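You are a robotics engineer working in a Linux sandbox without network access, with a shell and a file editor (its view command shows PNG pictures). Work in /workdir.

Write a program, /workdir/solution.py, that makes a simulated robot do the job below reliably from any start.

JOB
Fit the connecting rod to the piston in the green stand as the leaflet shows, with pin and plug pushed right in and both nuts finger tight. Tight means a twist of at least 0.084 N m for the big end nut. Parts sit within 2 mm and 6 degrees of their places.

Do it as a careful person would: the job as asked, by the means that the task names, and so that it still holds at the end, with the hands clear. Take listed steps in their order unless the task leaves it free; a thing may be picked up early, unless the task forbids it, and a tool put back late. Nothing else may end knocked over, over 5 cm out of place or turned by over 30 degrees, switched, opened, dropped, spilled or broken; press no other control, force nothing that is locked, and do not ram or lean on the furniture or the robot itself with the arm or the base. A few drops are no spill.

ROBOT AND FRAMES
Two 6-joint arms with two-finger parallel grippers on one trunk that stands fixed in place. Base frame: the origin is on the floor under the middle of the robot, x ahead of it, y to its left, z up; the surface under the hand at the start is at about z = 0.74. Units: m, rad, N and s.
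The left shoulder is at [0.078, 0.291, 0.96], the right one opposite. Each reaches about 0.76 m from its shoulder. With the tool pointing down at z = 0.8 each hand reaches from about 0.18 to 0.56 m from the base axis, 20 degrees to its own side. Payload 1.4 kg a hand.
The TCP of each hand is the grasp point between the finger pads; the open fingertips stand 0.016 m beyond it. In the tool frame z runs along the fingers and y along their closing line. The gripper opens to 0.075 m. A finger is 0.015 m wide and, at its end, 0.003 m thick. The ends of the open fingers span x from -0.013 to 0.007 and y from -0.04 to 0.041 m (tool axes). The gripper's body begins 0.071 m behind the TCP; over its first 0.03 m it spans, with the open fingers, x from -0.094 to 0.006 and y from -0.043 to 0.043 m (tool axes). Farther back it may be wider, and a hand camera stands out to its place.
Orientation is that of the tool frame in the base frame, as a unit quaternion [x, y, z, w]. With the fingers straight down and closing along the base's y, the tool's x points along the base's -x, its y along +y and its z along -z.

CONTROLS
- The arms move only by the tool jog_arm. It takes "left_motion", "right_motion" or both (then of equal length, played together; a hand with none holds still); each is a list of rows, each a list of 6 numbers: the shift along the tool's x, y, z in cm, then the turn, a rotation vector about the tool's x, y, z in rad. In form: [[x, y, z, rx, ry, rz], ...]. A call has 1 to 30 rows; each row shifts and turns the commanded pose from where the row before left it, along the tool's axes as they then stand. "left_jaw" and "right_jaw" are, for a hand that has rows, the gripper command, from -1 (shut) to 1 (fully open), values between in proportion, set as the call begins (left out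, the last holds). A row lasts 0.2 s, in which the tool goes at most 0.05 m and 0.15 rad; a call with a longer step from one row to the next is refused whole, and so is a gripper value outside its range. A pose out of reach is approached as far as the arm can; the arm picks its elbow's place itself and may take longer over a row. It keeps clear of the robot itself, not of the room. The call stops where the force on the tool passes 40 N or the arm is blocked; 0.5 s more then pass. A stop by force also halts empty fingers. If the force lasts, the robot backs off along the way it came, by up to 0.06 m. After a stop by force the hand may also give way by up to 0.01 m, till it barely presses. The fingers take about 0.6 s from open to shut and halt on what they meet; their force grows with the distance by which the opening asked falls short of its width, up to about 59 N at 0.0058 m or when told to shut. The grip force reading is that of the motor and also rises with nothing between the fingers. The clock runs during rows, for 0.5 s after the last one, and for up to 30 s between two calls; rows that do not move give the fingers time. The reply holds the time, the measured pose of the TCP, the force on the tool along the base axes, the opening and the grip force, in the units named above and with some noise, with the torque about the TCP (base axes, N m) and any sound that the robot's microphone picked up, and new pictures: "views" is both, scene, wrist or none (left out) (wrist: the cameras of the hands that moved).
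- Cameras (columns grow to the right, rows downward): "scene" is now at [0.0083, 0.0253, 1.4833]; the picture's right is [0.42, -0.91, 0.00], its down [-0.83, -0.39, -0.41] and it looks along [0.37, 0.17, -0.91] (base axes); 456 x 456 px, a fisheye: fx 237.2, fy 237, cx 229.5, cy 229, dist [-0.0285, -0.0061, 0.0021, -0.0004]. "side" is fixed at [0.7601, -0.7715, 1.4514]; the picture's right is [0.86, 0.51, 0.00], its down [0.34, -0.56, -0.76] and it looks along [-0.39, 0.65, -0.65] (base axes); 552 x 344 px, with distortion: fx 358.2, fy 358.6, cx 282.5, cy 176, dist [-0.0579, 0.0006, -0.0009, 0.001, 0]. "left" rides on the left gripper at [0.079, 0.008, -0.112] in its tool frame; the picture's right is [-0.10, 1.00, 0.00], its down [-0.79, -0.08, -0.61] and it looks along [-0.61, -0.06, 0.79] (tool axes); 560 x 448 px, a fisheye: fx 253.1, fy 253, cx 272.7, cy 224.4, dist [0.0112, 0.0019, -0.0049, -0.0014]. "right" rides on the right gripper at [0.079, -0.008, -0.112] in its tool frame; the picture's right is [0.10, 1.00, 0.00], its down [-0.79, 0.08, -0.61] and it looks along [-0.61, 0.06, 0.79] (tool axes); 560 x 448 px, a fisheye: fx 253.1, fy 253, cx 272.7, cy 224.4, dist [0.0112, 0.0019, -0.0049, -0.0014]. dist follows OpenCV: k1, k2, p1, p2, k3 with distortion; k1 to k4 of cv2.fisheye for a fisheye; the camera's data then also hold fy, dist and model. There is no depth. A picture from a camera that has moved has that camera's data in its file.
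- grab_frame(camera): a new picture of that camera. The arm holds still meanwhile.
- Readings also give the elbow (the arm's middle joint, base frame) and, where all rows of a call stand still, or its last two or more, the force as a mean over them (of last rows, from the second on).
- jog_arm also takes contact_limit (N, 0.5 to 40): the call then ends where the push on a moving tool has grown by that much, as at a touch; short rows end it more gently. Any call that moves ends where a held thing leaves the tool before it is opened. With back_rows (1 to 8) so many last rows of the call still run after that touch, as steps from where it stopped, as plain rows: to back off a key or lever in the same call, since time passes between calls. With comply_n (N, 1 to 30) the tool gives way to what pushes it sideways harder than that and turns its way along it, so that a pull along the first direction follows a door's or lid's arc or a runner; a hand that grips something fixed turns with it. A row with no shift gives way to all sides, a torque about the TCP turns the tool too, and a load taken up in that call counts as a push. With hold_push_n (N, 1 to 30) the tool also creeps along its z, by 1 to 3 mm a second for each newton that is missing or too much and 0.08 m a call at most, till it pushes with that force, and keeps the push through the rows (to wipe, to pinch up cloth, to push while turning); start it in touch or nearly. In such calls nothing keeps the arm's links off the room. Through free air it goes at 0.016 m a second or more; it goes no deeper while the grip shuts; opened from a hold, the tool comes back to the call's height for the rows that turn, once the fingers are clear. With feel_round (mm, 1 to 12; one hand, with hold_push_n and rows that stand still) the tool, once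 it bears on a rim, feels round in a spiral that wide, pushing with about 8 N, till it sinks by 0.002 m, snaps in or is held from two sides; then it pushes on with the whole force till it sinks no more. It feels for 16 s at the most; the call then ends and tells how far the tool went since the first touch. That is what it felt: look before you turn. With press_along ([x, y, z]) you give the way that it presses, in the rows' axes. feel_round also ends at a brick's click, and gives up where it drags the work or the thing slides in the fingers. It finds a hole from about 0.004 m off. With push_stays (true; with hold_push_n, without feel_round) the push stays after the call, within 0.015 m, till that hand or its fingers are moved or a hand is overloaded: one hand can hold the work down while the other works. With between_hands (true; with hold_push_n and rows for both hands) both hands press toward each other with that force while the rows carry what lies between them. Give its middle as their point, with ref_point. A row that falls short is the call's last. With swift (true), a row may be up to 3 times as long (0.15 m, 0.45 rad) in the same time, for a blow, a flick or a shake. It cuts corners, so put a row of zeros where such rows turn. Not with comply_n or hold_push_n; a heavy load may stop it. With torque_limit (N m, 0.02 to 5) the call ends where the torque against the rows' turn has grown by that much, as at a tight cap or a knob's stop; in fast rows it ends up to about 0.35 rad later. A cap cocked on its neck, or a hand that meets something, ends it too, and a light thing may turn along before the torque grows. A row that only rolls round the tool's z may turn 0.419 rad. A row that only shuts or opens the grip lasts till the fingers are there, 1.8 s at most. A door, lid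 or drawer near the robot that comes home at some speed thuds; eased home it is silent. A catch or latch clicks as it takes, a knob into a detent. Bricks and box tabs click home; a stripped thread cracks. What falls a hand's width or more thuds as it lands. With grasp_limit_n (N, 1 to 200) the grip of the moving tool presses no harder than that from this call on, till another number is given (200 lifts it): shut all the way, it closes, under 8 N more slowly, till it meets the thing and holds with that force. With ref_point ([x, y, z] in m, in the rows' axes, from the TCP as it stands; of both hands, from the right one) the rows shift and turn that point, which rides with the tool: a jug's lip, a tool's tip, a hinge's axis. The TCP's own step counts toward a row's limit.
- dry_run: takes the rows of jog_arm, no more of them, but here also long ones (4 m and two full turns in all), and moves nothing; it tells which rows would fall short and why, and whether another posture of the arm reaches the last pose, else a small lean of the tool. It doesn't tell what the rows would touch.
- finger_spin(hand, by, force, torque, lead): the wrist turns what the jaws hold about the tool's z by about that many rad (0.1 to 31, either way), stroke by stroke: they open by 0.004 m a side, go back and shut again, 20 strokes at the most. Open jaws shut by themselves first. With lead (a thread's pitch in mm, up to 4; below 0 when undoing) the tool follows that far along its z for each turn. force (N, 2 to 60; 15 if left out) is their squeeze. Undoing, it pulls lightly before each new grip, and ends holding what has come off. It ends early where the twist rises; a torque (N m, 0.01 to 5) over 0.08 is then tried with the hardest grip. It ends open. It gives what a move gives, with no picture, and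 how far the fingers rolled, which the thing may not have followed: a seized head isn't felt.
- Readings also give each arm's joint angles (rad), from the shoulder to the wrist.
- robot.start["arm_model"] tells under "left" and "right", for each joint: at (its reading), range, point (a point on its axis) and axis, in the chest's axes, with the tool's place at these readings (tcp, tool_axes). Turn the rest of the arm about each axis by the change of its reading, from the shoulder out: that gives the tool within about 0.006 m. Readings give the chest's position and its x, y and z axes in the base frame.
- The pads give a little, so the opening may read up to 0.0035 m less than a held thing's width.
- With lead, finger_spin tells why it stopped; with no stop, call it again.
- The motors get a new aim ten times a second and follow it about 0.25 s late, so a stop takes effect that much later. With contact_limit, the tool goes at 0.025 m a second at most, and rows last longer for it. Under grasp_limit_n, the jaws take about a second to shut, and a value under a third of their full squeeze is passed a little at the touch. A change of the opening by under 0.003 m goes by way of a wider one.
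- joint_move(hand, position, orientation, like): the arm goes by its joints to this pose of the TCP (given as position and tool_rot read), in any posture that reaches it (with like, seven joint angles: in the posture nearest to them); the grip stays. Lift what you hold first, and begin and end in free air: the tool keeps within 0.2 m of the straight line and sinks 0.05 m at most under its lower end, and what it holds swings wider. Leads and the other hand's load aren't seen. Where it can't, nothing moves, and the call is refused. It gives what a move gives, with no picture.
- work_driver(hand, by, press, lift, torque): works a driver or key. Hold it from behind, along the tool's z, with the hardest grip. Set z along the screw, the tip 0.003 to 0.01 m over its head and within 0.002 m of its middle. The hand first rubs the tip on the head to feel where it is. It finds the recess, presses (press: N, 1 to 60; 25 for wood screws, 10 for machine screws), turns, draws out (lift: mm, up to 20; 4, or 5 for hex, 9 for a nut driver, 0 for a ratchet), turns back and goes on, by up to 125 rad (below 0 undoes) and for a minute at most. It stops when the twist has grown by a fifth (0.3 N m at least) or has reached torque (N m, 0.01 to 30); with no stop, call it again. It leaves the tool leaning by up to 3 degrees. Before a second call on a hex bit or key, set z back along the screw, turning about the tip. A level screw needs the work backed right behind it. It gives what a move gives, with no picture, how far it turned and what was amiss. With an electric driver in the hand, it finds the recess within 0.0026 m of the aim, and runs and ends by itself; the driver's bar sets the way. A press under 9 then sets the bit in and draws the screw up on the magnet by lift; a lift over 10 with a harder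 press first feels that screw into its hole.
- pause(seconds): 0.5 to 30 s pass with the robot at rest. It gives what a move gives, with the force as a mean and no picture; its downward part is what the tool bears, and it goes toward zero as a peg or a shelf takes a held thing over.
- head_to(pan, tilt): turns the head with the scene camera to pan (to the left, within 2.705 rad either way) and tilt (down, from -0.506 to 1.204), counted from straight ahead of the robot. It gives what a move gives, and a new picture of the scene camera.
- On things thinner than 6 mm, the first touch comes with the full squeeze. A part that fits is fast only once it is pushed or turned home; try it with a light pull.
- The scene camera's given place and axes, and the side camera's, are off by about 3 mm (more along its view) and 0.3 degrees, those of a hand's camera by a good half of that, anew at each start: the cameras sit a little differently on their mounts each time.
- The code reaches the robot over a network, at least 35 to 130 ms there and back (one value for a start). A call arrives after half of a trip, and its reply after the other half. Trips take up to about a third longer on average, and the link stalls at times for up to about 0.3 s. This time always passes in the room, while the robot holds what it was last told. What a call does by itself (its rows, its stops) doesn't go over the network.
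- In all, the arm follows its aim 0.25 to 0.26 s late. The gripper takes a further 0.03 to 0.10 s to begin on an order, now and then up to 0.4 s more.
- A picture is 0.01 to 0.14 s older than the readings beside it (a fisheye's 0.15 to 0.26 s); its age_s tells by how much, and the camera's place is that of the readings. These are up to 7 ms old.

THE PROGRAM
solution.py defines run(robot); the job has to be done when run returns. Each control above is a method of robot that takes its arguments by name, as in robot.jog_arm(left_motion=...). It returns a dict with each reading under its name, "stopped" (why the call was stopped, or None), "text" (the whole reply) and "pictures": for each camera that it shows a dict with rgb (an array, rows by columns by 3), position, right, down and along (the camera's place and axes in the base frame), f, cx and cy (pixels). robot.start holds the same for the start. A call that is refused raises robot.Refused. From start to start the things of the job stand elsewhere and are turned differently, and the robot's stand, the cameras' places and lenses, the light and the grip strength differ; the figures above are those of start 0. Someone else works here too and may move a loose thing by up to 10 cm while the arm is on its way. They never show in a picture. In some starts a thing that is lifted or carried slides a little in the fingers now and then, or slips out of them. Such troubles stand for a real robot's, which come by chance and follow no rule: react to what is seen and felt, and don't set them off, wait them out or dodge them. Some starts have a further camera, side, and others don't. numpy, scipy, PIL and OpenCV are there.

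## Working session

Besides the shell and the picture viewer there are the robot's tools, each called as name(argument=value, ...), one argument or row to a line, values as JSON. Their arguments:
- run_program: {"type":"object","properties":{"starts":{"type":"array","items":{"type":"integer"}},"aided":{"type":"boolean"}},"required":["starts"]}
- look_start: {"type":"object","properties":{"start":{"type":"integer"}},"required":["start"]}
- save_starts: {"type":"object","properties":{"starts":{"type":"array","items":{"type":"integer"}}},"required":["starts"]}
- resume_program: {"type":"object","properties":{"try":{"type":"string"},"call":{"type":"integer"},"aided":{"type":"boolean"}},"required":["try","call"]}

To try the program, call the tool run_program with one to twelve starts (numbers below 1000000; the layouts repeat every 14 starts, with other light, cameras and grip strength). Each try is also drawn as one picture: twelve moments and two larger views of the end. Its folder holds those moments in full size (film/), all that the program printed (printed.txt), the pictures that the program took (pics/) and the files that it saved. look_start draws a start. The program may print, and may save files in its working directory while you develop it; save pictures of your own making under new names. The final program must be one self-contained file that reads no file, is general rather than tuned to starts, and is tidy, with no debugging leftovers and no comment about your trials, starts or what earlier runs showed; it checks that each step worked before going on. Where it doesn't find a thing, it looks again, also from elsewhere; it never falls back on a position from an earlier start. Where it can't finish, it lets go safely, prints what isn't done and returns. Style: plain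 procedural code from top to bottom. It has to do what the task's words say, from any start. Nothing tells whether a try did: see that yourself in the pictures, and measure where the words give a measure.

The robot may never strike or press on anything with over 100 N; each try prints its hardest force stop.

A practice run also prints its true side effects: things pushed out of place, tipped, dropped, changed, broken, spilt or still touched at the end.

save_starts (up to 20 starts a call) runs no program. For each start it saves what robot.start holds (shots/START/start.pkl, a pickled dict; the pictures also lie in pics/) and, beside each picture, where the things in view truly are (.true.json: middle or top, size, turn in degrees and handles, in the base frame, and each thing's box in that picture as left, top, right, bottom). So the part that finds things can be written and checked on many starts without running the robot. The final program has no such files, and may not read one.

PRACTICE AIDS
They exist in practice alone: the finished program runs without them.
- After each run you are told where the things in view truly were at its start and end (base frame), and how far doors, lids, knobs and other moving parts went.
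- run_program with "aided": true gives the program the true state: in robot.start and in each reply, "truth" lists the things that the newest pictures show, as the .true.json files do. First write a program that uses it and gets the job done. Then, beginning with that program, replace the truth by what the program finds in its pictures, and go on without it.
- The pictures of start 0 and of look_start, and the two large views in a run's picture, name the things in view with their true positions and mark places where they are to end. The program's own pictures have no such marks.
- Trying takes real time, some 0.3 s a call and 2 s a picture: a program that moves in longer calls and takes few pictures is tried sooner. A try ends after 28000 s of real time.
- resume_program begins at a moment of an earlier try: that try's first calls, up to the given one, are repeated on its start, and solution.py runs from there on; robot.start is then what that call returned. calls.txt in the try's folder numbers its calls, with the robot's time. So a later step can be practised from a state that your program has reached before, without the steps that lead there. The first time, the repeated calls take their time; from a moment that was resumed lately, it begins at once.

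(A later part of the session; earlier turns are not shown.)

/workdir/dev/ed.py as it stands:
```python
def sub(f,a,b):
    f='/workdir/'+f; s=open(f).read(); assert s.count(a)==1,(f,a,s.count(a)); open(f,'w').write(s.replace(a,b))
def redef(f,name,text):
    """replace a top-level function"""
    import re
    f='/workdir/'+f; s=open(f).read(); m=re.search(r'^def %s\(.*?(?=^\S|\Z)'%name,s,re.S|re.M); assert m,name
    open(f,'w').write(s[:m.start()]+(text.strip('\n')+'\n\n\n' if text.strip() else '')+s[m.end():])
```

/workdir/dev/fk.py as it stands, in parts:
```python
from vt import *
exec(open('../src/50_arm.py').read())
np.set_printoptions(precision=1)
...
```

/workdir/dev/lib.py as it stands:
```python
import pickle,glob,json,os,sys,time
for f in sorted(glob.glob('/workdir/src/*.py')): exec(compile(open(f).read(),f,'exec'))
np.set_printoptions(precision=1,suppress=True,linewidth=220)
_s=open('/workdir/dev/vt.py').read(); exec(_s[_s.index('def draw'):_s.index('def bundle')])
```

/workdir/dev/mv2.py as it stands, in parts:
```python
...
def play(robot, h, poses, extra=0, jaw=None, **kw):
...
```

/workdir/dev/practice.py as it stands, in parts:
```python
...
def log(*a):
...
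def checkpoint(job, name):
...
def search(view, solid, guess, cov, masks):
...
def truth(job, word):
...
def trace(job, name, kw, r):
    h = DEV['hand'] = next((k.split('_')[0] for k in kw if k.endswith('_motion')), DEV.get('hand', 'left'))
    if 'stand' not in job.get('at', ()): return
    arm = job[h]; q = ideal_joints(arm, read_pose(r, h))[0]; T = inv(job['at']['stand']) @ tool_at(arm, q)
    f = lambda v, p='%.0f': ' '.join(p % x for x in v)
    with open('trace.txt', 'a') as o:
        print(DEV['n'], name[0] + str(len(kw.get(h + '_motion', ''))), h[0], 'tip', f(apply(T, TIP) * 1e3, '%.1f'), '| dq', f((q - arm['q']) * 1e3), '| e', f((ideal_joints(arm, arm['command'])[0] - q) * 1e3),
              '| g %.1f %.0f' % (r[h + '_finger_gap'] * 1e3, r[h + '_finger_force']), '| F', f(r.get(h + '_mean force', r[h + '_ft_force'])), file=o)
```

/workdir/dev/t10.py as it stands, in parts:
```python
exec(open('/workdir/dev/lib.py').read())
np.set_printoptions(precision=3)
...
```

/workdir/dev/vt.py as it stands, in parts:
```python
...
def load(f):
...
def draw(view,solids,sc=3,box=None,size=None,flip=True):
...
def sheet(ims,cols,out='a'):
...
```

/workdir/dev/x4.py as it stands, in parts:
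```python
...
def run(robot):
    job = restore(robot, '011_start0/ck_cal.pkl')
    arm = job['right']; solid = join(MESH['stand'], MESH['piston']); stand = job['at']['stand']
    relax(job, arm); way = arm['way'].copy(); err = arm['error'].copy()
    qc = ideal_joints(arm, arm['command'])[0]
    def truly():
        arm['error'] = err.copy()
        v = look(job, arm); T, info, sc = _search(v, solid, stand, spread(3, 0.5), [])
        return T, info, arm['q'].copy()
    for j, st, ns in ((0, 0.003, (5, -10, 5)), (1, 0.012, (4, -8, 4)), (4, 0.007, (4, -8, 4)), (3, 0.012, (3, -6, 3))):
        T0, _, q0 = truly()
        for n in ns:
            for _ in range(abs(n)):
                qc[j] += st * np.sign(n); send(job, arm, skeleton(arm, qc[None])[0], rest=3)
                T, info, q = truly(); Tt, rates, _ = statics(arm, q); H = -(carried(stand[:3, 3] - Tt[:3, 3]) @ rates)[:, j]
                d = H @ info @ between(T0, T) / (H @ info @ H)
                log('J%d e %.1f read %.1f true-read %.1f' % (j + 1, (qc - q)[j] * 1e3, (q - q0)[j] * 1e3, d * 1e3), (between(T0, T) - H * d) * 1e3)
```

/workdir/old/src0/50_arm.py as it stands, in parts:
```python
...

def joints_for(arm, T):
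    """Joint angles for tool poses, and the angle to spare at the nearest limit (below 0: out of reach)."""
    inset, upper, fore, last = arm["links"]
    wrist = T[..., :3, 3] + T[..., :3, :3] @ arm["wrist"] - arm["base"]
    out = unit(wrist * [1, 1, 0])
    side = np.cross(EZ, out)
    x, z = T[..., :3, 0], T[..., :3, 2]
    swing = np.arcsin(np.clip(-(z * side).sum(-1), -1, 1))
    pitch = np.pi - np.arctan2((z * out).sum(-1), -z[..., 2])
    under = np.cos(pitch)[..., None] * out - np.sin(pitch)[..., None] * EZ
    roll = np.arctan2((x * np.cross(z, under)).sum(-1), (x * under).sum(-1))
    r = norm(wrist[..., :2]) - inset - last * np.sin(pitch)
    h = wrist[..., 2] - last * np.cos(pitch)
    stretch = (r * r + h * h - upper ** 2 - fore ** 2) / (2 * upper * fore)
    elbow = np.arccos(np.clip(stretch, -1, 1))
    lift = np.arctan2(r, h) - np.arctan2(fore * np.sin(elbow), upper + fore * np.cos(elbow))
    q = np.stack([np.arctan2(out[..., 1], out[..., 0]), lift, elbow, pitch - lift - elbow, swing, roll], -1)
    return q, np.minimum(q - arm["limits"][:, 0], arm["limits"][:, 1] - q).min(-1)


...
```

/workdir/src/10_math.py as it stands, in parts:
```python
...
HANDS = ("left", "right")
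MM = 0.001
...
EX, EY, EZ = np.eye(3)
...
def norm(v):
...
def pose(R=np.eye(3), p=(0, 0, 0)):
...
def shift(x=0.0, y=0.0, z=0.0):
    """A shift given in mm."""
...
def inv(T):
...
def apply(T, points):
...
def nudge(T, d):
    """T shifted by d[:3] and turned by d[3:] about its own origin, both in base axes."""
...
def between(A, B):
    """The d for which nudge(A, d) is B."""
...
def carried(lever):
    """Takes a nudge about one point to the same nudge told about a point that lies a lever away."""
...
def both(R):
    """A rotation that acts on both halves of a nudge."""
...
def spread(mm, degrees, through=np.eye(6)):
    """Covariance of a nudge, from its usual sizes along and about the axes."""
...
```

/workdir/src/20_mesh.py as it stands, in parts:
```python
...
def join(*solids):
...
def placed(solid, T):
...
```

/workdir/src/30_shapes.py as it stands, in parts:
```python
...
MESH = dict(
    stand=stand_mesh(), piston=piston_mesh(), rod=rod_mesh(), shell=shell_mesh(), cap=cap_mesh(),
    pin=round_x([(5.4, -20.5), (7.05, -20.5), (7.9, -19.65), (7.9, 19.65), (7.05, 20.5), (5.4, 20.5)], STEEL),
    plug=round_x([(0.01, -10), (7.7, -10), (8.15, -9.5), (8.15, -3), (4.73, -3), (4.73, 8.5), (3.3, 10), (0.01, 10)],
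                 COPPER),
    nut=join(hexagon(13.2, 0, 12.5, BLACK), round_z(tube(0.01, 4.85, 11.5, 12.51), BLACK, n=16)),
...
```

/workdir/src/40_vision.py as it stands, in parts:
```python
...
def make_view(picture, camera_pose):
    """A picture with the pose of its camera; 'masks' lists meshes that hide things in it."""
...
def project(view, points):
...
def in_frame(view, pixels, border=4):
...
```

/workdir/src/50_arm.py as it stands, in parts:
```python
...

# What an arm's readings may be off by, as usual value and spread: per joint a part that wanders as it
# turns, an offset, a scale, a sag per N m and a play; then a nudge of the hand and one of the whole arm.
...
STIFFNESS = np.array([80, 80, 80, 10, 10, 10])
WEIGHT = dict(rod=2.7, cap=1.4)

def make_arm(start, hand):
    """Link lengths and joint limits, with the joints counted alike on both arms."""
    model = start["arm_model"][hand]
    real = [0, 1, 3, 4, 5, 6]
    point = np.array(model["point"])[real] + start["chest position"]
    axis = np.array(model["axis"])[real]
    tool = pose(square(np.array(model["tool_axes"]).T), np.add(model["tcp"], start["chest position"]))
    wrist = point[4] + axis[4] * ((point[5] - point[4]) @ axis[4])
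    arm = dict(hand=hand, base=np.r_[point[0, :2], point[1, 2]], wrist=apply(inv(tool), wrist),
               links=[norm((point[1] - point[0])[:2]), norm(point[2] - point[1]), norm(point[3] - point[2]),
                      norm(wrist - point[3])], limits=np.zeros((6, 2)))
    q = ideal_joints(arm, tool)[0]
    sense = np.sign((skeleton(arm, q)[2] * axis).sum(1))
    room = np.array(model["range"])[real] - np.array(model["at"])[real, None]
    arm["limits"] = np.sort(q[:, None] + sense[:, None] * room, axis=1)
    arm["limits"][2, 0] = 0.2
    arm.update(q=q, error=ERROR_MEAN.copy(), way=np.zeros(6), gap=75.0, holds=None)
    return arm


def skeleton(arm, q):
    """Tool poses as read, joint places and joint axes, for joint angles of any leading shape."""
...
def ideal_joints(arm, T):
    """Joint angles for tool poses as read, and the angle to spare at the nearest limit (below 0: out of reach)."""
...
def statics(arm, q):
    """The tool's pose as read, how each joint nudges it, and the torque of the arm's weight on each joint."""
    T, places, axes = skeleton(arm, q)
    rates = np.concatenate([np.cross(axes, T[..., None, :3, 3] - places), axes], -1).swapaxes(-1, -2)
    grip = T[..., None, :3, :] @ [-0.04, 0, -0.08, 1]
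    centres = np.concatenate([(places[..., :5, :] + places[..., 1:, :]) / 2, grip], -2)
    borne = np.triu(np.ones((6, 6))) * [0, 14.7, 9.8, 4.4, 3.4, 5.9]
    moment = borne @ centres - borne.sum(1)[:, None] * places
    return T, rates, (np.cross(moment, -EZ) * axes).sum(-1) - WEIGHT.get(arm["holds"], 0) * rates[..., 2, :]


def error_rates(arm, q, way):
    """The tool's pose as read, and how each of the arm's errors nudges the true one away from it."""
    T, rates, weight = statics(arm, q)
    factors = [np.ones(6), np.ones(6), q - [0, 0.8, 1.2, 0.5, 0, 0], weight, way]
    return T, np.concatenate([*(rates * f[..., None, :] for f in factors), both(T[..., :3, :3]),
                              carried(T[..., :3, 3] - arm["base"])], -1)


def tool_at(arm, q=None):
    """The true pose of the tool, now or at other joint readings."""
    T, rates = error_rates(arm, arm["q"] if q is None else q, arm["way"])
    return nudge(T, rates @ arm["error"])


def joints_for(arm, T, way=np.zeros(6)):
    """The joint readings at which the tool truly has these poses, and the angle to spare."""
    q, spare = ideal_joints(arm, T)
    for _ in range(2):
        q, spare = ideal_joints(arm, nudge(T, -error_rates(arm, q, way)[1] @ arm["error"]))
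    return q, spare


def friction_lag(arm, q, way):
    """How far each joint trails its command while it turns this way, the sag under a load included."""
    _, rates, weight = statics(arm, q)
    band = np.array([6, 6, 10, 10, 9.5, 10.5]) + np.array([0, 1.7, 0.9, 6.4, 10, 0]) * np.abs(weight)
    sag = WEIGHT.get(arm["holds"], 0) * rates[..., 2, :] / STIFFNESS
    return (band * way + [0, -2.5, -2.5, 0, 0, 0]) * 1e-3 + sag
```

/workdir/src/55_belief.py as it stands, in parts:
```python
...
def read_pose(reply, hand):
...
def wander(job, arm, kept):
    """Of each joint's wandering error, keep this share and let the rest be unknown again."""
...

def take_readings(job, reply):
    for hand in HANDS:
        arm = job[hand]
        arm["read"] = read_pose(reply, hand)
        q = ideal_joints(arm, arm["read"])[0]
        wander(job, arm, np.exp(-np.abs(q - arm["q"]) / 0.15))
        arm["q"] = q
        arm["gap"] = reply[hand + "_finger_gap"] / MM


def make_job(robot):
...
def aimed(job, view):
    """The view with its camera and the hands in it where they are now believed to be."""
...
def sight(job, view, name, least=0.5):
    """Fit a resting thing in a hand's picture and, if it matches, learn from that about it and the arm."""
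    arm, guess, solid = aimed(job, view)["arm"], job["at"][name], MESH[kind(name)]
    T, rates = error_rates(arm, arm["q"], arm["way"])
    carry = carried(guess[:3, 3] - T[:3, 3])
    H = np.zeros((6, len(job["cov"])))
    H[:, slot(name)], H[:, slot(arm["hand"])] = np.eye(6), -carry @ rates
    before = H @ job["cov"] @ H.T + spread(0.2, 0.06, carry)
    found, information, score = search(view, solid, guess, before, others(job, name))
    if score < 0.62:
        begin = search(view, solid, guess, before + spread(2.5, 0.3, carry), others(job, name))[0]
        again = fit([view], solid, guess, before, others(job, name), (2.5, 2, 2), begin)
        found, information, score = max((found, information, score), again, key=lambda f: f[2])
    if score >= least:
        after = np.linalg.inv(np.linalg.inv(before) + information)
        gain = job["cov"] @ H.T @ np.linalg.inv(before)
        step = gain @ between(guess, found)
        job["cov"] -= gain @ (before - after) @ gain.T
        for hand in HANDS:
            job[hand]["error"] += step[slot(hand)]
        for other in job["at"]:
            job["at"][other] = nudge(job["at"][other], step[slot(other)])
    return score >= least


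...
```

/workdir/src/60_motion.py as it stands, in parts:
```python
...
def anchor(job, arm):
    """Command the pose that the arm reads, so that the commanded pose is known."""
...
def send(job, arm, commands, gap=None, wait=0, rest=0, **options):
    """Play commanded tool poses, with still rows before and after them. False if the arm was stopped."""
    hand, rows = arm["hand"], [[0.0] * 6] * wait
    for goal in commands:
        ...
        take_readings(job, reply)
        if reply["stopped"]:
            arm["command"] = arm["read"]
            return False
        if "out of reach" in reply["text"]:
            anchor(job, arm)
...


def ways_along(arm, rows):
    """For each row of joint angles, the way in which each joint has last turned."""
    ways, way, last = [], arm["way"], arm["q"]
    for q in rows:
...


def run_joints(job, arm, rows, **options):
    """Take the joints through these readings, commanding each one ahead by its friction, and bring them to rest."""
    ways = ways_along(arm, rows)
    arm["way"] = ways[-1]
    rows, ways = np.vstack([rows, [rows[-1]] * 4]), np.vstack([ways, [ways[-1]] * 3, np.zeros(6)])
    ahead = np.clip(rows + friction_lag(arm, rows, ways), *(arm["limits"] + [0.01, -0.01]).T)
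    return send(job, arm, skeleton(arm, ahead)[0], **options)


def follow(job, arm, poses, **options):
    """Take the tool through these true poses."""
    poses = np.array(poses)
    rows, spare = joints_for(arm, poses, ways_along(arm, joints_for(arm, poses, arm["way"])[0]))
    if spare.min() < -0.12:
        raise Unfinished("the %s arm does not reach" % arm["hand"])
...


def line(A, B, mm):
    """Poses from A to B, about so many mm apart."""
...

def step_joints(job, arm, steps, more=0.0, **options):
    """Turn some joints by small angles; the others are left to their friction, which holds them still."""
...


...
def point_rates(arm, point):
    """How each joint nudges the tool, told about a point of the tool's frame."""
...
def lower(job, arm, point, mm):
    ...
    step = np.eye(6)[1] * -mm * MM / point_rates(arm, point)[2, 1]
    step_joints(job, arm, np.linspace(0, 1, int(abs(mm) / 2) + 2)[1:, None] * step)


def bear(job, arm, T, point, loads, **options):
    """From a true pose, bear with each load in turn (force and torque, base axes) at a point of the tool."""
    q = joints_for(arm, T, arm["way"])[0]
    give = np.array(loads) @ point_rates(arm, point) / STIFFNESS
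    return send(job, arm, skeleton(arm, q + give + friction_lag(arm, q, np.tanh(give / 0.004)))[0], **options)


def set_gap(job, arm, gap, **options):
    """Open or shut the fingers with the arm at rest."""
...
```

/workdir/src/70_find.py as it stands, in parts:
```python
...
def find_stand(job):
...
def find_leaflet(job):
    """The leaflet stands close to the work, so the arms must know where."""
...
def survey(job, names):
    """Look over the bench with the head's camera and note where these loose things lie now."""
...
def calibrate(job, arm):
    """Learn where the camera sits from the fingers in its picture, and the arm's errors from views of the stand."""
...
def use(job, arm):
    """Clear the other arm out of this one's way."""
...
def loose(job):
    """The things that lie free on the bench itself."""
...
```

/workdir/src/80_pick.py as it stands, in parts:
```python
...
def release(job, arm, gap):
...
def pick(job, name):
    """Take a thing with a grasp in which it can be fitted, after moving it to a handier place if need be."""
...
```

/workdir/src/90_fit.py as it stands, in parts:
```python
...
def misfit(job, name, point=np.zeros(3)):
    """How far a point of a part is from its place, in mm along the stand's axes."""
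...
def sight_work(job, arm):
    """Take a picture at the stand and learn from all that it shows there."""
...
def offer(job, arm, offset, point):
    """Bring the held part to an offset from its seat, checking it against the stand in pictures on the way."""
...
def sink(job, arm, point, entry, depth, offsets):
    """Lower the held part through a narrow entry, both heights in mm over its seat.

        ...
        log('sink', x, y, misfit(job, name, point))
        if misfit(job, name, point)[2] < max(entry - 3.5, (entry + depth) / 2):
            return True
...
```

```bash
cd /workdir; cat > dev/t8.py <<'EOF'
exec(open('/workdir/dev/lib.py').read())
out={}
for d in ['010_start0','010_start10','011_start0','011_start2','014_start0','015_start0']:
  L=[]
  for f in sorted(glob.glob(f'runs/{d}/p*.pkl')):
    P=pickle.load(open(f,'rb')); job=P['job']
    hand=[h for h in P['pictures']][0]
    if hand=='scene': continue
    pic=P['pictures'][hand]; arm=job[hand]
    for h in HANDS:
        if len(job[h]['error'])==36: job[h]['error']=np.r_[np.zeros(6),job[h]['error']]
    v=make_view(pic,None); v['arm']=arm; aimed(job,v)
    if not in_frame(v,project(v,apply(job['at']['stand'],[0,0,0.07]))) or norm(v['T'][:3,3]-apply(job['at']['stand'],[0,0,0.07]))>0.36: continue
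    first=not any(l['hand']==hand and l['n']<int(f[-8:-4])-2 for l in L) and d<'012'
    T,info,sc=search(v,join(MESH['stand'],MESH['piston']),job['at']['stand'],spread(20,4) if first else spread(6,1.5),[])
    if sc<0.62 or np.sqrt(np.diag(np.linalg.inv(info)))[:3].max()>0.0005: continue
    rec=dict(hand=hand,n=int(f[-8:-4]),cam=inv(T)@v['T'],info=info,T=T,score=sc,q=arm['q'],way=arm['way'],arm=arm,stand=job['at']['stand'],e=ideal_joints(arm,arm['command'])[0]-arm['q'])
    if d<'011' and L and np.abs(L[-1]['q']-rec['q']).max()<0.04: L.pop()
    L.append(rec)
  out[d]=L; print(d,len(L))
pickle.dump(out,open('dev/cal2.pkl','wb'))
EOF
python3 dev/t8.py; cat > dev/t9.py <<'EOF'
exec(open('/workdir/dev/lib.py').read())
from scipy.optimize import least_squares
np.set_printoptions(precision=2)
out=pickle.load(open('dev/cal2.pkl','rb'))
out['011_start0']+=out.pop('014_start0')+out.pop('015_start0')
G=[[r for r in L if r['hand']==h] for L in out.values() for h in HANDS]
for L in G:
    for r in L:
        r['arm']['holds']=None; r['st']=statics(r['arm'],r['q']); c=r['c']=carried(r['stand'][:3,3]-r['st'][0][:3,3])
        r['U']=np.linalg.cholesky(np.linalg.inv(np.linalg.inv(r['info'])+spread(0.3,0.08,c))).T
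def model(p,SP,show=False):
    R=[];AT=[]
    for L in G:
        e=np.zeros(len(SP)); pre=[]
        for r in L:
            T,rates,w=r['st']; tau=STIFFNESS*r['e']-w*p[14:20]
            t=np.tanh(tau/np.repeat(p[12:14],3))
            q=r['q']-(p[:6]*tau+p[6:12]*t)*1e-3
            T,rates,_=statics(r['arm'],q)
            pre.append((T,np.concatenate([rates*f for f in (np.ones(6),q-[0,.8,1.2,.5,0,0],tau,t,1-t*t)]+[both(T[:3,:3]),carried(T[:3,3]-r['arm']['base'])],-1)))
        for it in range(3):
            J=[np.diag(1/SP)];b=[-e/SP]
            for r,(T,rates) in zip(L,pre):
                J.append(-r['U']@r['c']@rates); b.append(r['U']@between(r['stand'],nudge(T,rates@e)@r['arm']['mount']@inv(r['cam'])))
            JJ=np.vstack(J);bb=np.concatenate(b); C=np.linalg.inv(JJ.T@JJ); s=C@JJ.T@bb; e=e+s
        R.append(bb-JJ@s)
        if show:
            at=np.array([np.linalg.solve(r['U']@r['c'],np.linalg.solve(np.eye(6)-j@C@j.T,x)) for r,j,x in zip(L,J[1:],b[1:])])
            print(len(L),np.sqrt((at**2).mean(0))*1e3,'scale',e[6:12]*1e3,'play',e[18:24]*1e3,'ctr',e[24]*1e3)
            AT.append(R[-1]@R[-1]-np.linalg.slogdet(C)[1]+2*np.log(SP).sum())
    if show: print('evidence',sum(AT))
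    return np.concatenate(R)
def SPf(scale=4,fl=1,pl=0.3,ct=0.7,hand=(1.5,4),foot=20): return np.r_[20,20,20,35,35,45,[scale]*6,np.array([.1,.2,.3,1,1,1])*fl,[pl]*6,[ct]*6,[hand[0]]*3,[hand[1]]*3,[7]*3,[foot]*3]*1e-3
p0=np.r_[.9,.9,.9,4,4,4,[2.4]*6,.18,.18,np.ones(6)]; sd=np.r_[[.5]*3,[3]*3,[1]*6,.1,.1,[.3]*6]
model(p0,SPf(),True)
s=least_squares(lambda p:np.r_[model(p,SPf(fl=.1,pl=.05)),(p-p0)/sd],p0,x_scale=sd,max_nfev=6); print(s.x); model(s.x,SPf(),True)
for kw in (dict(scale=.5),dict(scale=2),dict(fl=.1),dict(fl=3),dict(pl=.05),dict(ct=.05),dict(foot=5)):
    import io,contextlib
    f=io.StringIO()
    with contextlib.redirect_stdout(f): model(s.x,SPf(**kw),True)
    print(kw,f.getvalue().split('\n')[-2])
EOF
time python3 dev/t9.py
```

```text
010_start0 36
010_start10 36
011_start0 21
011_start2 22
014_start0 2
015_start0 68
18 [0.38 0.33 0.24 1.25 2.11 1.45] scale [ 1.    3.62  2.57 -0.22 -1.05  1.1 ] play [ 0.02 -0.    0.    0.    0.02  0.06] ctr 0.408339693310882
18 [0.61 0.66 0.61 1.54 2.2  2.01] scale [-1.68  2.64  2.77 -0.88 -0.69 -0.87] play [-0.   -0.    0.    0.05 -0.1   0.09] ctr -0.5116489856472441
18 [0.28 0.34 0.23 0.9  1.7  1.58] scale [ 1.53  3.36  1.46  0.05  1.88 -0.37] play [-0.19  0.   -0.    0.   -0.04  0.09] ctr -0.5261519911216458
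18 [0.42 0.24 0.36 1.29 1.86 2.15] scale [ 1.6   4.83  2.11 -1.17 -0.35  1.07] play [-0.08  0.    0.    0.01  0.01  0.24] ctr 0.4131253213377569
15 [0.36 0.25 0.31 1.57 2.13 1.22] scale [ 3.09  0.34  2.01 -0.15 -2.6  -0.75] play [-0.12 -0.    0.   -0.14  0.07  0.03] ctr 0.22109186187595942
76 [0.31 0.48 0.19 1.16 1.34 1.33] scale [ 1.06  3.61  2.01  0.34 -0.47  0.59] play [ 0.13  0.    0.   -0.   -0.03  0.12] ctr -1.025023540969507
14 [0.63 0.41 0.44 1.84 2.97 1.34] scale [-0.79 -0.4   3.69  0.98 -4.03 -1.92] play [-0.45 -0.    0.   -0.25 -0.1   0.06] ctr 0.010944854620952892
8 [0.73 0.55 0.51 1.34 1.32 1.17] scale [-1.06  2.57  0.46 -1.63  0.71  1.68] play [-0.11 -0.    0.   -0.01  0.01  0.05] ctr -0.1904119829059669
evidence 1677.5582008583608
[1.37 0.77 0.45 3.68 2.5  1.75 2.41 2.51 2.27 3.37 2.85 1.39 0.22 0.18 1.   1.42 0.93 1.47 1.34 1.  ]
18 [0.36 0.33 0.25 1.14 2.09 1.51] scale [ 0.16  2.74  2.85  0.4  -0.51 -0.21] play [ 0.12 -0.    0.    0.    0.03 -0.02] ctr 0.23234375544662586
18 [0.55 0.65 0.6  1.39 2.26 1.83] scale [-1.68  1.34  2.87 -0.28 -0.17 -1.67] play [ 0.06 -0.    0.    0.   -0.09 -0.02] ctr -0.6090198746079958
18 [0.28 0.33 0.23 0.99 1.72 1.57] scale [ 0.3   2.59  1.83  0.59  2.01 -0.91] play [-0.06  0.   -0.    0.   -0.   -0.04] ctr -0.5572445352930049
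18 [0.42 0.23 0.31 1.21 1.85 1.82] scale [ 1.14  3.84  2.02 -0.91 -0.19  0.04] play [-0.05  0.    0.    0.    0.05  0.13] ctr 0.2783195623756857
15 [0.33 0.24 0.27 1.5  1.85 0.99] scale [ 3.27 -0.09  3.61  1.07 -2.1  -1.28] play [ 0.03 -0.    0.   -0.01  0.05 -0.04] ctr 0.19130806507306886
76 [0.3  0.48 0.19 1.08 1.37 1.31] scale [ 0.9   2.4   2.42  1.02  0.03 -0.88] play [ 0.12  0.    0.   -0.    0.01  0.06] ctr -1.0469155173856817
14 [0.61 0.4  0.42 1.59 2.36 1.3 ] scale [-1.05 -1.35  5.38  2.54 -4.21 -1.77] play [-0.3  -0.    0.   -0.04 -0.12 -0.  ] ctr -0.03861805367342713
8 [0.61 0.53 0.46 0.99 1.28 1.28] scale [-0.66  1.5   0.79 -0.8   0.87  1.16] play [-0.01 -0.    0.   -0.01 -0.01  0.01] ctr -0.1554852278795115
evidence 1619.242315571511
{'scale': 0.5} evidence 1618.5339200033172
{'scale': 2} evidence 1598.4332889361522
{'fl': 0.1} evidence 1610.6922006928833
{'fl': 3} evidence 1656.3454127330333
{'pl': 0.05} evidence 1613.5682674842046
{'ct': 0.05} evidence 1639.5695865193466
{'foot': 5} evidence 1663.5412772199693
real	0m12.719s
user	0m24.980s
sys	0m0.040s
```

```bash
cd /workdir; python3 dev/pv.py 011_start0 76 names=rod zoom=rod m=5 size=640x480 sight=rod raw=1; cp v/a.png v/b.png;  python3 dev/pv.py 014_start0 167 names=rod,stand,piston zoom=rod m=35 size=640x480 sight=stand cols=1; cp v/a.png v/c.png; python3 - <<'EOF'
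exec(open('/workdir/dev/lib.py').read())
ims=[cv2.imread('v/b.png')[:,:640],cv2.imread('v/c.png')]
for d,n in (('011_start2',36),('011_start2',61)):
    P=pickle.load(open(f'runs/{d}/p{n:04d}.pkl','rb')); job=P['job']; hand=[h for h in P['pictures']][0]; arm=job[hand]
    v=make_view(P['pictures'][hand],None); v['arm']=arm; aimed(job,v); sight(job,v,'stand'); aimed(job,v)
    px=project(v,apply(job['at']['stand'],np.array([[x,y,z] for x in (-17,17) for y in (-48,48) for z in (122,150)])*MM))
    ims.append(draw(v,[placed(MESH['nut'],shift(0,0,5000))],box=[*px.min(0),*px.max(0)],size=(640,480)))
sheet(ims,2)
EOF
```

```text
(no output)
```

View /workdir/v/a.png

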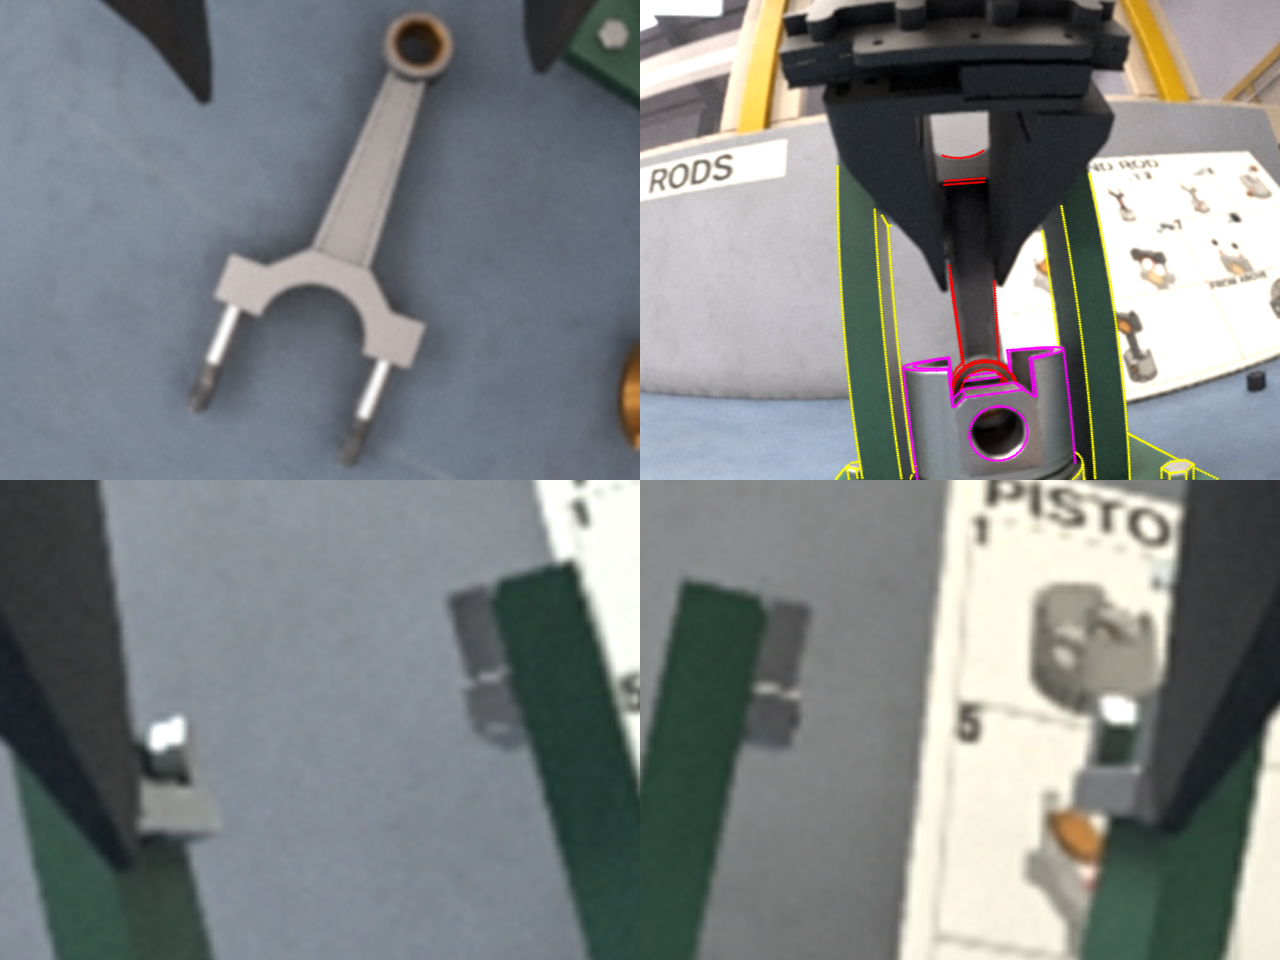

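```bash
cd /workdir; python3 - <<'EOF'
exec(open('dev/ed.py').read())
f='src/50_arm.py'
s=open(f).read(); a=s.index("# What an arm's"); b=s.index('WEIGHT =')
s=s[:a]+'''# What an arm's joint angles may be off by, as usual value and spread: per joint a part that wanders as it turns,
# an offset, a scale and an offset that shows only in its play; then a nudge of the hand and one of the whole arm.
ERROR_MEAN = np.r_[np.zeros(13), 2, 2.5, np.zeros(21)] * 1e-3
ERROR_SPREAD = np.r_[0.5, 0.4, 0.6, 1, 1, 1, 20, 20, 20, 35, 35, 45, [2] * 6, [0.7] * 6,
                     [1.5] * 3, [4] * 3, [7] * 3, [20] * 3] * 1e-3

# Per joint: N m for each rad that the motor trails its command, rad of flex for each N m, and rad of play.
STIFFNESS = np.array([80, 80, 80, 10, 10, 10])
FLEX = np.array([1.3, 0.9, 0.5, 4, 3, 2]) * 1e-3
PLAY = np.array([2.4, 2.4, 2.4, 3, 2.8, 1.6]) * 1e-3
'''+s[b:]
open(f,'w').write(s)
sub(f,' - WEIGHT.get(arm["holds"], 0) * rates[..., 2, :]\n','\n')
sub(f,'way=np.zeros(6), gap=75.0','slack=np.ones(6), command=read_pose(start, hand), gap=75.0')
redef(f,'error_rates','''
def error_rates(arm, q):
    """The ideal tool pose, and how each of the arm's errors nudges the true one away from it."""
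    T, rates, _ = statics(arm, q)
    factors = [np.ones(6), np.ones(6), q - [0, 0.8, 1.2, 0.5, 0, 0], arm["slack"]]
    return T, np.concatenate([*(rates * f[..., None, :] for f in factors), both(T[..., :3, :3]),
                              carried(T[..., :3, 3] - arm["base"])], -1)
''')
redef(f,'tool_at','''
def tool_at(arm, q=None):
    """The true pose of the tool, now or at other joint angles."""
    T, rates = error_rates(arm, arm["q"] if q is None else q)
    return nudge(T, rates @ arm["error"])
''')
redef(f,'joints_for','''
def joints_for(arm, T):
    """The joint angles at which the tool truly has these poses, and the angle to spare."""
    q, spare = ideal_joints(arm, T)
    for _ in range(3):
        q, spare = ideal_joints(arm, nudge(T, -error_rates(arm, q)[1] @ arm["error"]))
    return q, spare
''')
redef(f,'friction_lag','''
def windup(arm, q, lag):
    """How far motors that trail their commands by a lag run ahead of their joints, and how slack their gears are."""
    torque = STIFFNESS * lag - 1.3 * statics(arm, q)[2]
    taken = np.tanh(torque / 0.2)
    return FLEX * torque + PLAY * taken, 1 - taken ** 2


def command_for(arm, q, way, torque=0.0):
    """The tool pose to command for joint angles, allowing for the friction of each joint's way, load and torque."""
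    _, rates, weight = statics(arm, q)
    band = np.array([5, 6, 10, 10, 9.5, 10.5]) + np.array([0, 1.8, 0.9, 6.4, 10, 0]) * np.abs(weight)
    torque = torque + WEIGHT.get(arm["holds"], 0) * rates[..., 2, :]
    lag = (band * way + [0, -1.5, -2.5, 0, 0, 0]) * 1e-3 + (torque + 0.12 * np.abs(torque) * way) / STIFFNESS
    return skeleton(arm, np.clip(q + lag + windup(arm, q, lag)[0], *(arm["limits"] + [0.01, -0.01]).T))[0]
''')
f='src/55_belief.py'
redef(f,'take_readings','''
def take_readings(job, reply):
    for hand in HANDS:
        arm = job[hand]
        arm["read"], arm["gap"] = read_pose(reply, hand), reply[hand + "_finger_gap"] / MM
        motors, aims = ideal_joints(arm, np.array([arm["read"], arm["command"]]))[0]
        ahead, arm["slack"] = windup(arm, motors, aims - motors)
        wander(job, arm, np.exp(-np.abs(motors - ahead - arm["q"]) / 0.15))
        arm["q"], arm["lag"] = motors - ahead, aims - motors
''')
sub(f,'error_rates(arm, arm["q"], arm["way"])','error_rates(arm, arm["q"])')
f='src/60_motion.py'
sub(f,'''        if reply["stopped"]:
            arm["command"] = arm["read"]
            return False
        if "out of reach" in reply["text"]:''','''        if reply["stopped"] or "out of reach" in reply["text"]:''')
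sub(f,'ways, way, last = [], arm["way"], arm["q"]','ways, way, last = [], np.zeros(6), arm["q"]')
redef(f,'run_joints','''
def run_joints(job, arm, rows, **options):
    """Take the joints through these angles and bring them to rest."""
    ways = ways_along(arm, rows)
    rows, ways = np.vstack([rows, [rows[-1]] * 4]), np.vstack([ways, [ways[-1]] * 3, np.zeros(6)])
    return send(job, arm, command_for(arm, rows, ways), **options)
''')
sub(f,'''    poses = np.array(poses)
    rows, spare = joints_for(arm, poses, ways_along(arm, joints_for(arm, poses, arm["way"])[0]))
''','''    rows, spare = joints_for(arm, np.array(poses))
''')
redef(f,'step_joints','''
def step_joints(job, arm, steps, more=0.0, rest=1, **options):
    """Turn some joints by small angles; the others are left to their friction, which holds them still."""
    way = np.sign(steps)
    return send(job, arm, command_for(arm, arm["q"] + steps + more * way, way), rest=rest, **options)
''')
redef(f,'bear','''
def bear(job, arm, T, point, loads, **options):
    """From a true pose, bear with each load in turn (force and torque, base axes) at a point of the tool."""
    torque = np.array(loads) @ point_rates(arm, point)
    q = joints_for(arm, T)[0] + 0 * torque
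    return send(job, arm, command_for(arm, q, np.tanh(torque / STIFFNESS / 0.01), torque), **options)
''')
sub(f,'''    step_joints(job, arm, np.linspace(0, 1, int(abs(mm) / 2) + 2)[1:, None] * step)''','''    step_joints(job, arm, np.linspace(0, 1, int(abs(mm) / 2) + 2)[1:, None] * step, rest=2)''')
redef('dev/practice.py','lag','''
def lag(arm): return 'lag %s' % (arm['lag'] * 1e3)''')
sub('dev/practice.py',"""arm = job[h]; q = ideal_joints(arm, read_pose(r, h))[0]; T""","""arm = job[h]; m = ideal_joints(arm, read_pose(r, h))[0]; e = ideal_joints(arm, arm['command'])[0] - m; q = m - windup(arm, m, e)[0]; T""")
sub('dev/practice.py',"""f((ideal_joints(arm, arm['command'])[0] - q) * 1e3)""","f(e * 1e3)")
open('src/90_fit.py','a').write('''def press(job, arm, point, force, sway=(0, 0, 0, 0, 0, 0)):
    """Push at a point of the tool, swaying by a force and a torque; all in the stand's axes."""
    phase = np.arange(16)[:, None] * np.pi / 4 + [0, 1.6, 0, 0, 1.6, 0.8]
    loads = np.r_[force, 0, 0, 0] * np.minimum(np.arange(1, 22) / 3, 1)[:, None]
    loads[3:19] += np.sin(phase) * sway
    bear(job, arm, tool_at(arm), point, loads[:21 if any(sway) else 6] @ both(job["at"]["stand"][:3, :3]).T, rest=1)


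def withdraw(job, arm, x, z):
    """Move the hand by so many mm along the stand's x and z."""
    T = tool_at(arm)
    follow(job, arm, line(T, pose(p=job["at"]["stand"][:3, :3] @ [x * MM, 0, z * MM]) @ T, 6))


def fit_rod(job):
    eye, shoulders = np.zeros(3), EZ * 90 * MM
    arm = pick(job, "rod")
    checkpoint(job, 'rod')
    offer(job, arm, shift(z=33), eye)
    sink(job, arm, eye, 26, 18, [(0, 0), (1.5, 0), (-1.5, 0)])
    sink(job, arm, shoulders, 13, 3, [(0, y) for y in (0, 1, -1, 2, -2)])
    checkpoint(job, 'rodsunk')
    press(job, arm, apply(arm["grip"], shoulders), -7 * EZ, (1.5, 1, 0, 0, 0, 0.3))
    log('pressed', misfit(job, 'rod'), misfit(job, 'rod', shoulders))
    release(job, arm, 33)
    withdraw(job, arm, -40, 0)
    job["fitted"].append("rod")
    set_gap(job, arm, 75)
    sight_work(job, arm)
    log('rod', misfit(job, 'rod'), misfit(job, 'rod', shoulders), truth(job, 'conn'))
    checkpoint(job, 'roddone')


''')
sub('src/90_fit.py','max(entry - 3.5, (entry + depth) / 2)','entry - 2')
EOF
cat > dev/x2.py <<'EOF'
@guarded
def run(robot):
    job = make_job(robot)
    for h in HANDS: anchor(job, job[h])
    find_stand(job); find_leaflet(job); survey(job, loose(job))
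    for h in HANDS: calibrate(job, use(job, job[h]))
    checkpoint(job, 'cal')
    fit_rod(job)
    arm = pick(job, 'pin')
    checkpoint(job, 'pin')
    offer(job, arm, shift(-53), EX * 0.0205)
    checkpoint(job, 'pinnear')
EOF
dev/build.sh dev/practice.py dev/x2.py; cat dev/fake.py | head -30
```

```text
1597 solution.py
import pickle,sys,os,glob,json,numpy as np
from scipy.spatial.transform import Rotation
class Fake:
    class Refused(Exception): pass
    def __init__(s,n):
        s.start=pickle.load(open('/workdir/shots/%d/start.pkl'%n,'rb')); s.r={k:v for k,v in s.start.items() if k!='pictures'}; s.r['text']=''
        s.truth=json.load(open(glob.glob('/workdir/shots/%d/pics/*scene*.true.json'%n)[0]))['things']
    def jog_arm(s,**k):
        for h in('left','right'):
            R=Rotation.from_quat(s.r[h+'_tool_rot']); p=np.array(s.r[h+'_position'])
            for row in k.get(h+'_motion',[]):
                p=p+R.apply(row[:3])/100; R=R*Rotation.from_rotvec(row[3:]); s.r['clock']+=.2
            s.r[h+'_tool_rot']=R.as_quat(); s.r[h+'_position']=p; s.r[h+'_mean force']=0
        return dict(s.r)
    def joint_move(s,**k): return dict(s.r)
    head_to=joint_move
    def grab_frame(s,camera): return dict(stopped=None,text='',truth=s.truth,pictures={camera:s.start['pictures'][camera]})
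os.makedirs('/tmp/fk',exist_ok=True); os.chdir('/tmp/fk'); os.system('rm -f *')
g={}; exec(compile(open('/workdir/solution.py').read(),'/workdir/solution.py','exec'),g); g['run'](Fake(int(sys.argv[1]))); os.system('cut -c1-150 log.txt | head -20')
```

run_program(
  starts=[0,2],
  aided=true,
)

```text
start 0: the program ran to its end; ended at 314 s after 170 calls; force stops 0; side effects: cr pin is still touched; picture: runs/016_start0/film.png
truly, at the start (base frame, m): connecting rod middle [0.432, 0.104, 0.749], turned -76.0 degrees; gudgeon pin middle [0.45, -0.119, 0.758], turned -76.0 degrees; pin plug middle [0.462, -0.163, 0.758], turned -76.0 degrees; bearing shell middle [0.437, -0.025, 0.75], turned 27.0 degrees; rod cap middle [0.402, 0.307, 0.752], turned -13.0 degrees; big end nut middle [0.645, -0.196, 0.746], turned 20.0 degrees; big end nut middle [0.617, -0.313, 0.746], turned 2.0 degrees; engine piston middle [0.57, 0.0, 0.781], turned -90.0 degrees; pin block middle [0.462, -0.167, 0.747], turned -76.0 degrees
truly, at the end (base frame, m): connecting rod middle [0.57, 0.0, 0.852], turned 89.0 degrees; gudgeon pin middle [0.516, -0.001, 0.783], turned -89.0 degrees; pin plug middle [0.462, -0.163, 0.758], turned -76.0 degrees; bearing shell middle [0.437, -0.025, 0.75], turned 27.0 degrees; rod cap middle [0.402, 0.307, 0.752], turned -13.0 degrees; big end nut middle [0.645, -0.196, 0.746], turned 20.0 degrees; big end nut middle [0.617, -0.313, 0.746], turned 2.0 degrees; engine piston middle [0.57, 0.0, 0.781], turned -90.0 degrees; pin block middle [0.462, -0.168, 0.747], turned -76.0 degrees; leaflet middle [0.798, -0.243, 0.873], turned -93.0 degrees

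start 2: the program ran to its end; ended at 363 s after 215 calls; force stops 0; side effects: cr pin is still touched; picture: runs/016_start2/film.png
truly, at the start (base frame, m): connecting rod middle [0.411, 0.254, 0.749], turned -76.0 degrees; gudgeon pin middle [0.365, -0.002, 0.758], turned -65.0 degrees; pin plug middle [0.385, -0.043, 0.758], turned -65.0 degrees; bearing shell middle [0.309, 0.02, 0.75], turned -62.0 degrees; rod cap middle [0.493, 0.14, 0.752], turned 133.0 degrees; big end nut middle [0.551, -0.01, 0.746], turned -55.0 degrees; big end nut middle [0.621, -0.073, 0.746], turned 149.0 degrees; pin block middle [0.386, -0.047, 0.747], turned -65.0 degrees; engine piston middle [0.57, 0.1, 0.781], turned -90.0 degrees
truly, at the end (base frame, m): connecting rod middle [0.57, 0.1, 0.852], turned 89.0 degrees; gudgeon pin middle [0.517, 0.101, 0.782], turned -89.0 degrees; pin plug middle [0.386, -0.044, 0.758], turned -65.0 degrees; bearing shell middle [0.309, 0.02, 0.75], turned -62.0 degrees; rod cap middle [0.493, 0.14, 0.752], turned 133.0 degrees; big end nut middle [0.551, -0.01, 0.746], turned -55.0 degrees; big end nut middle [0.621, -0.073, 0.746], turned 149.0 degrees; engine piston middle [0.57, 0.1, 0.781], turned -94.0 degrees; pin block middle [0.387, -0.048, 0.747], turned -65.0 degrees; leaflet middle [0.791, -0.142, 0.873], turned -91.0 degrees
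```

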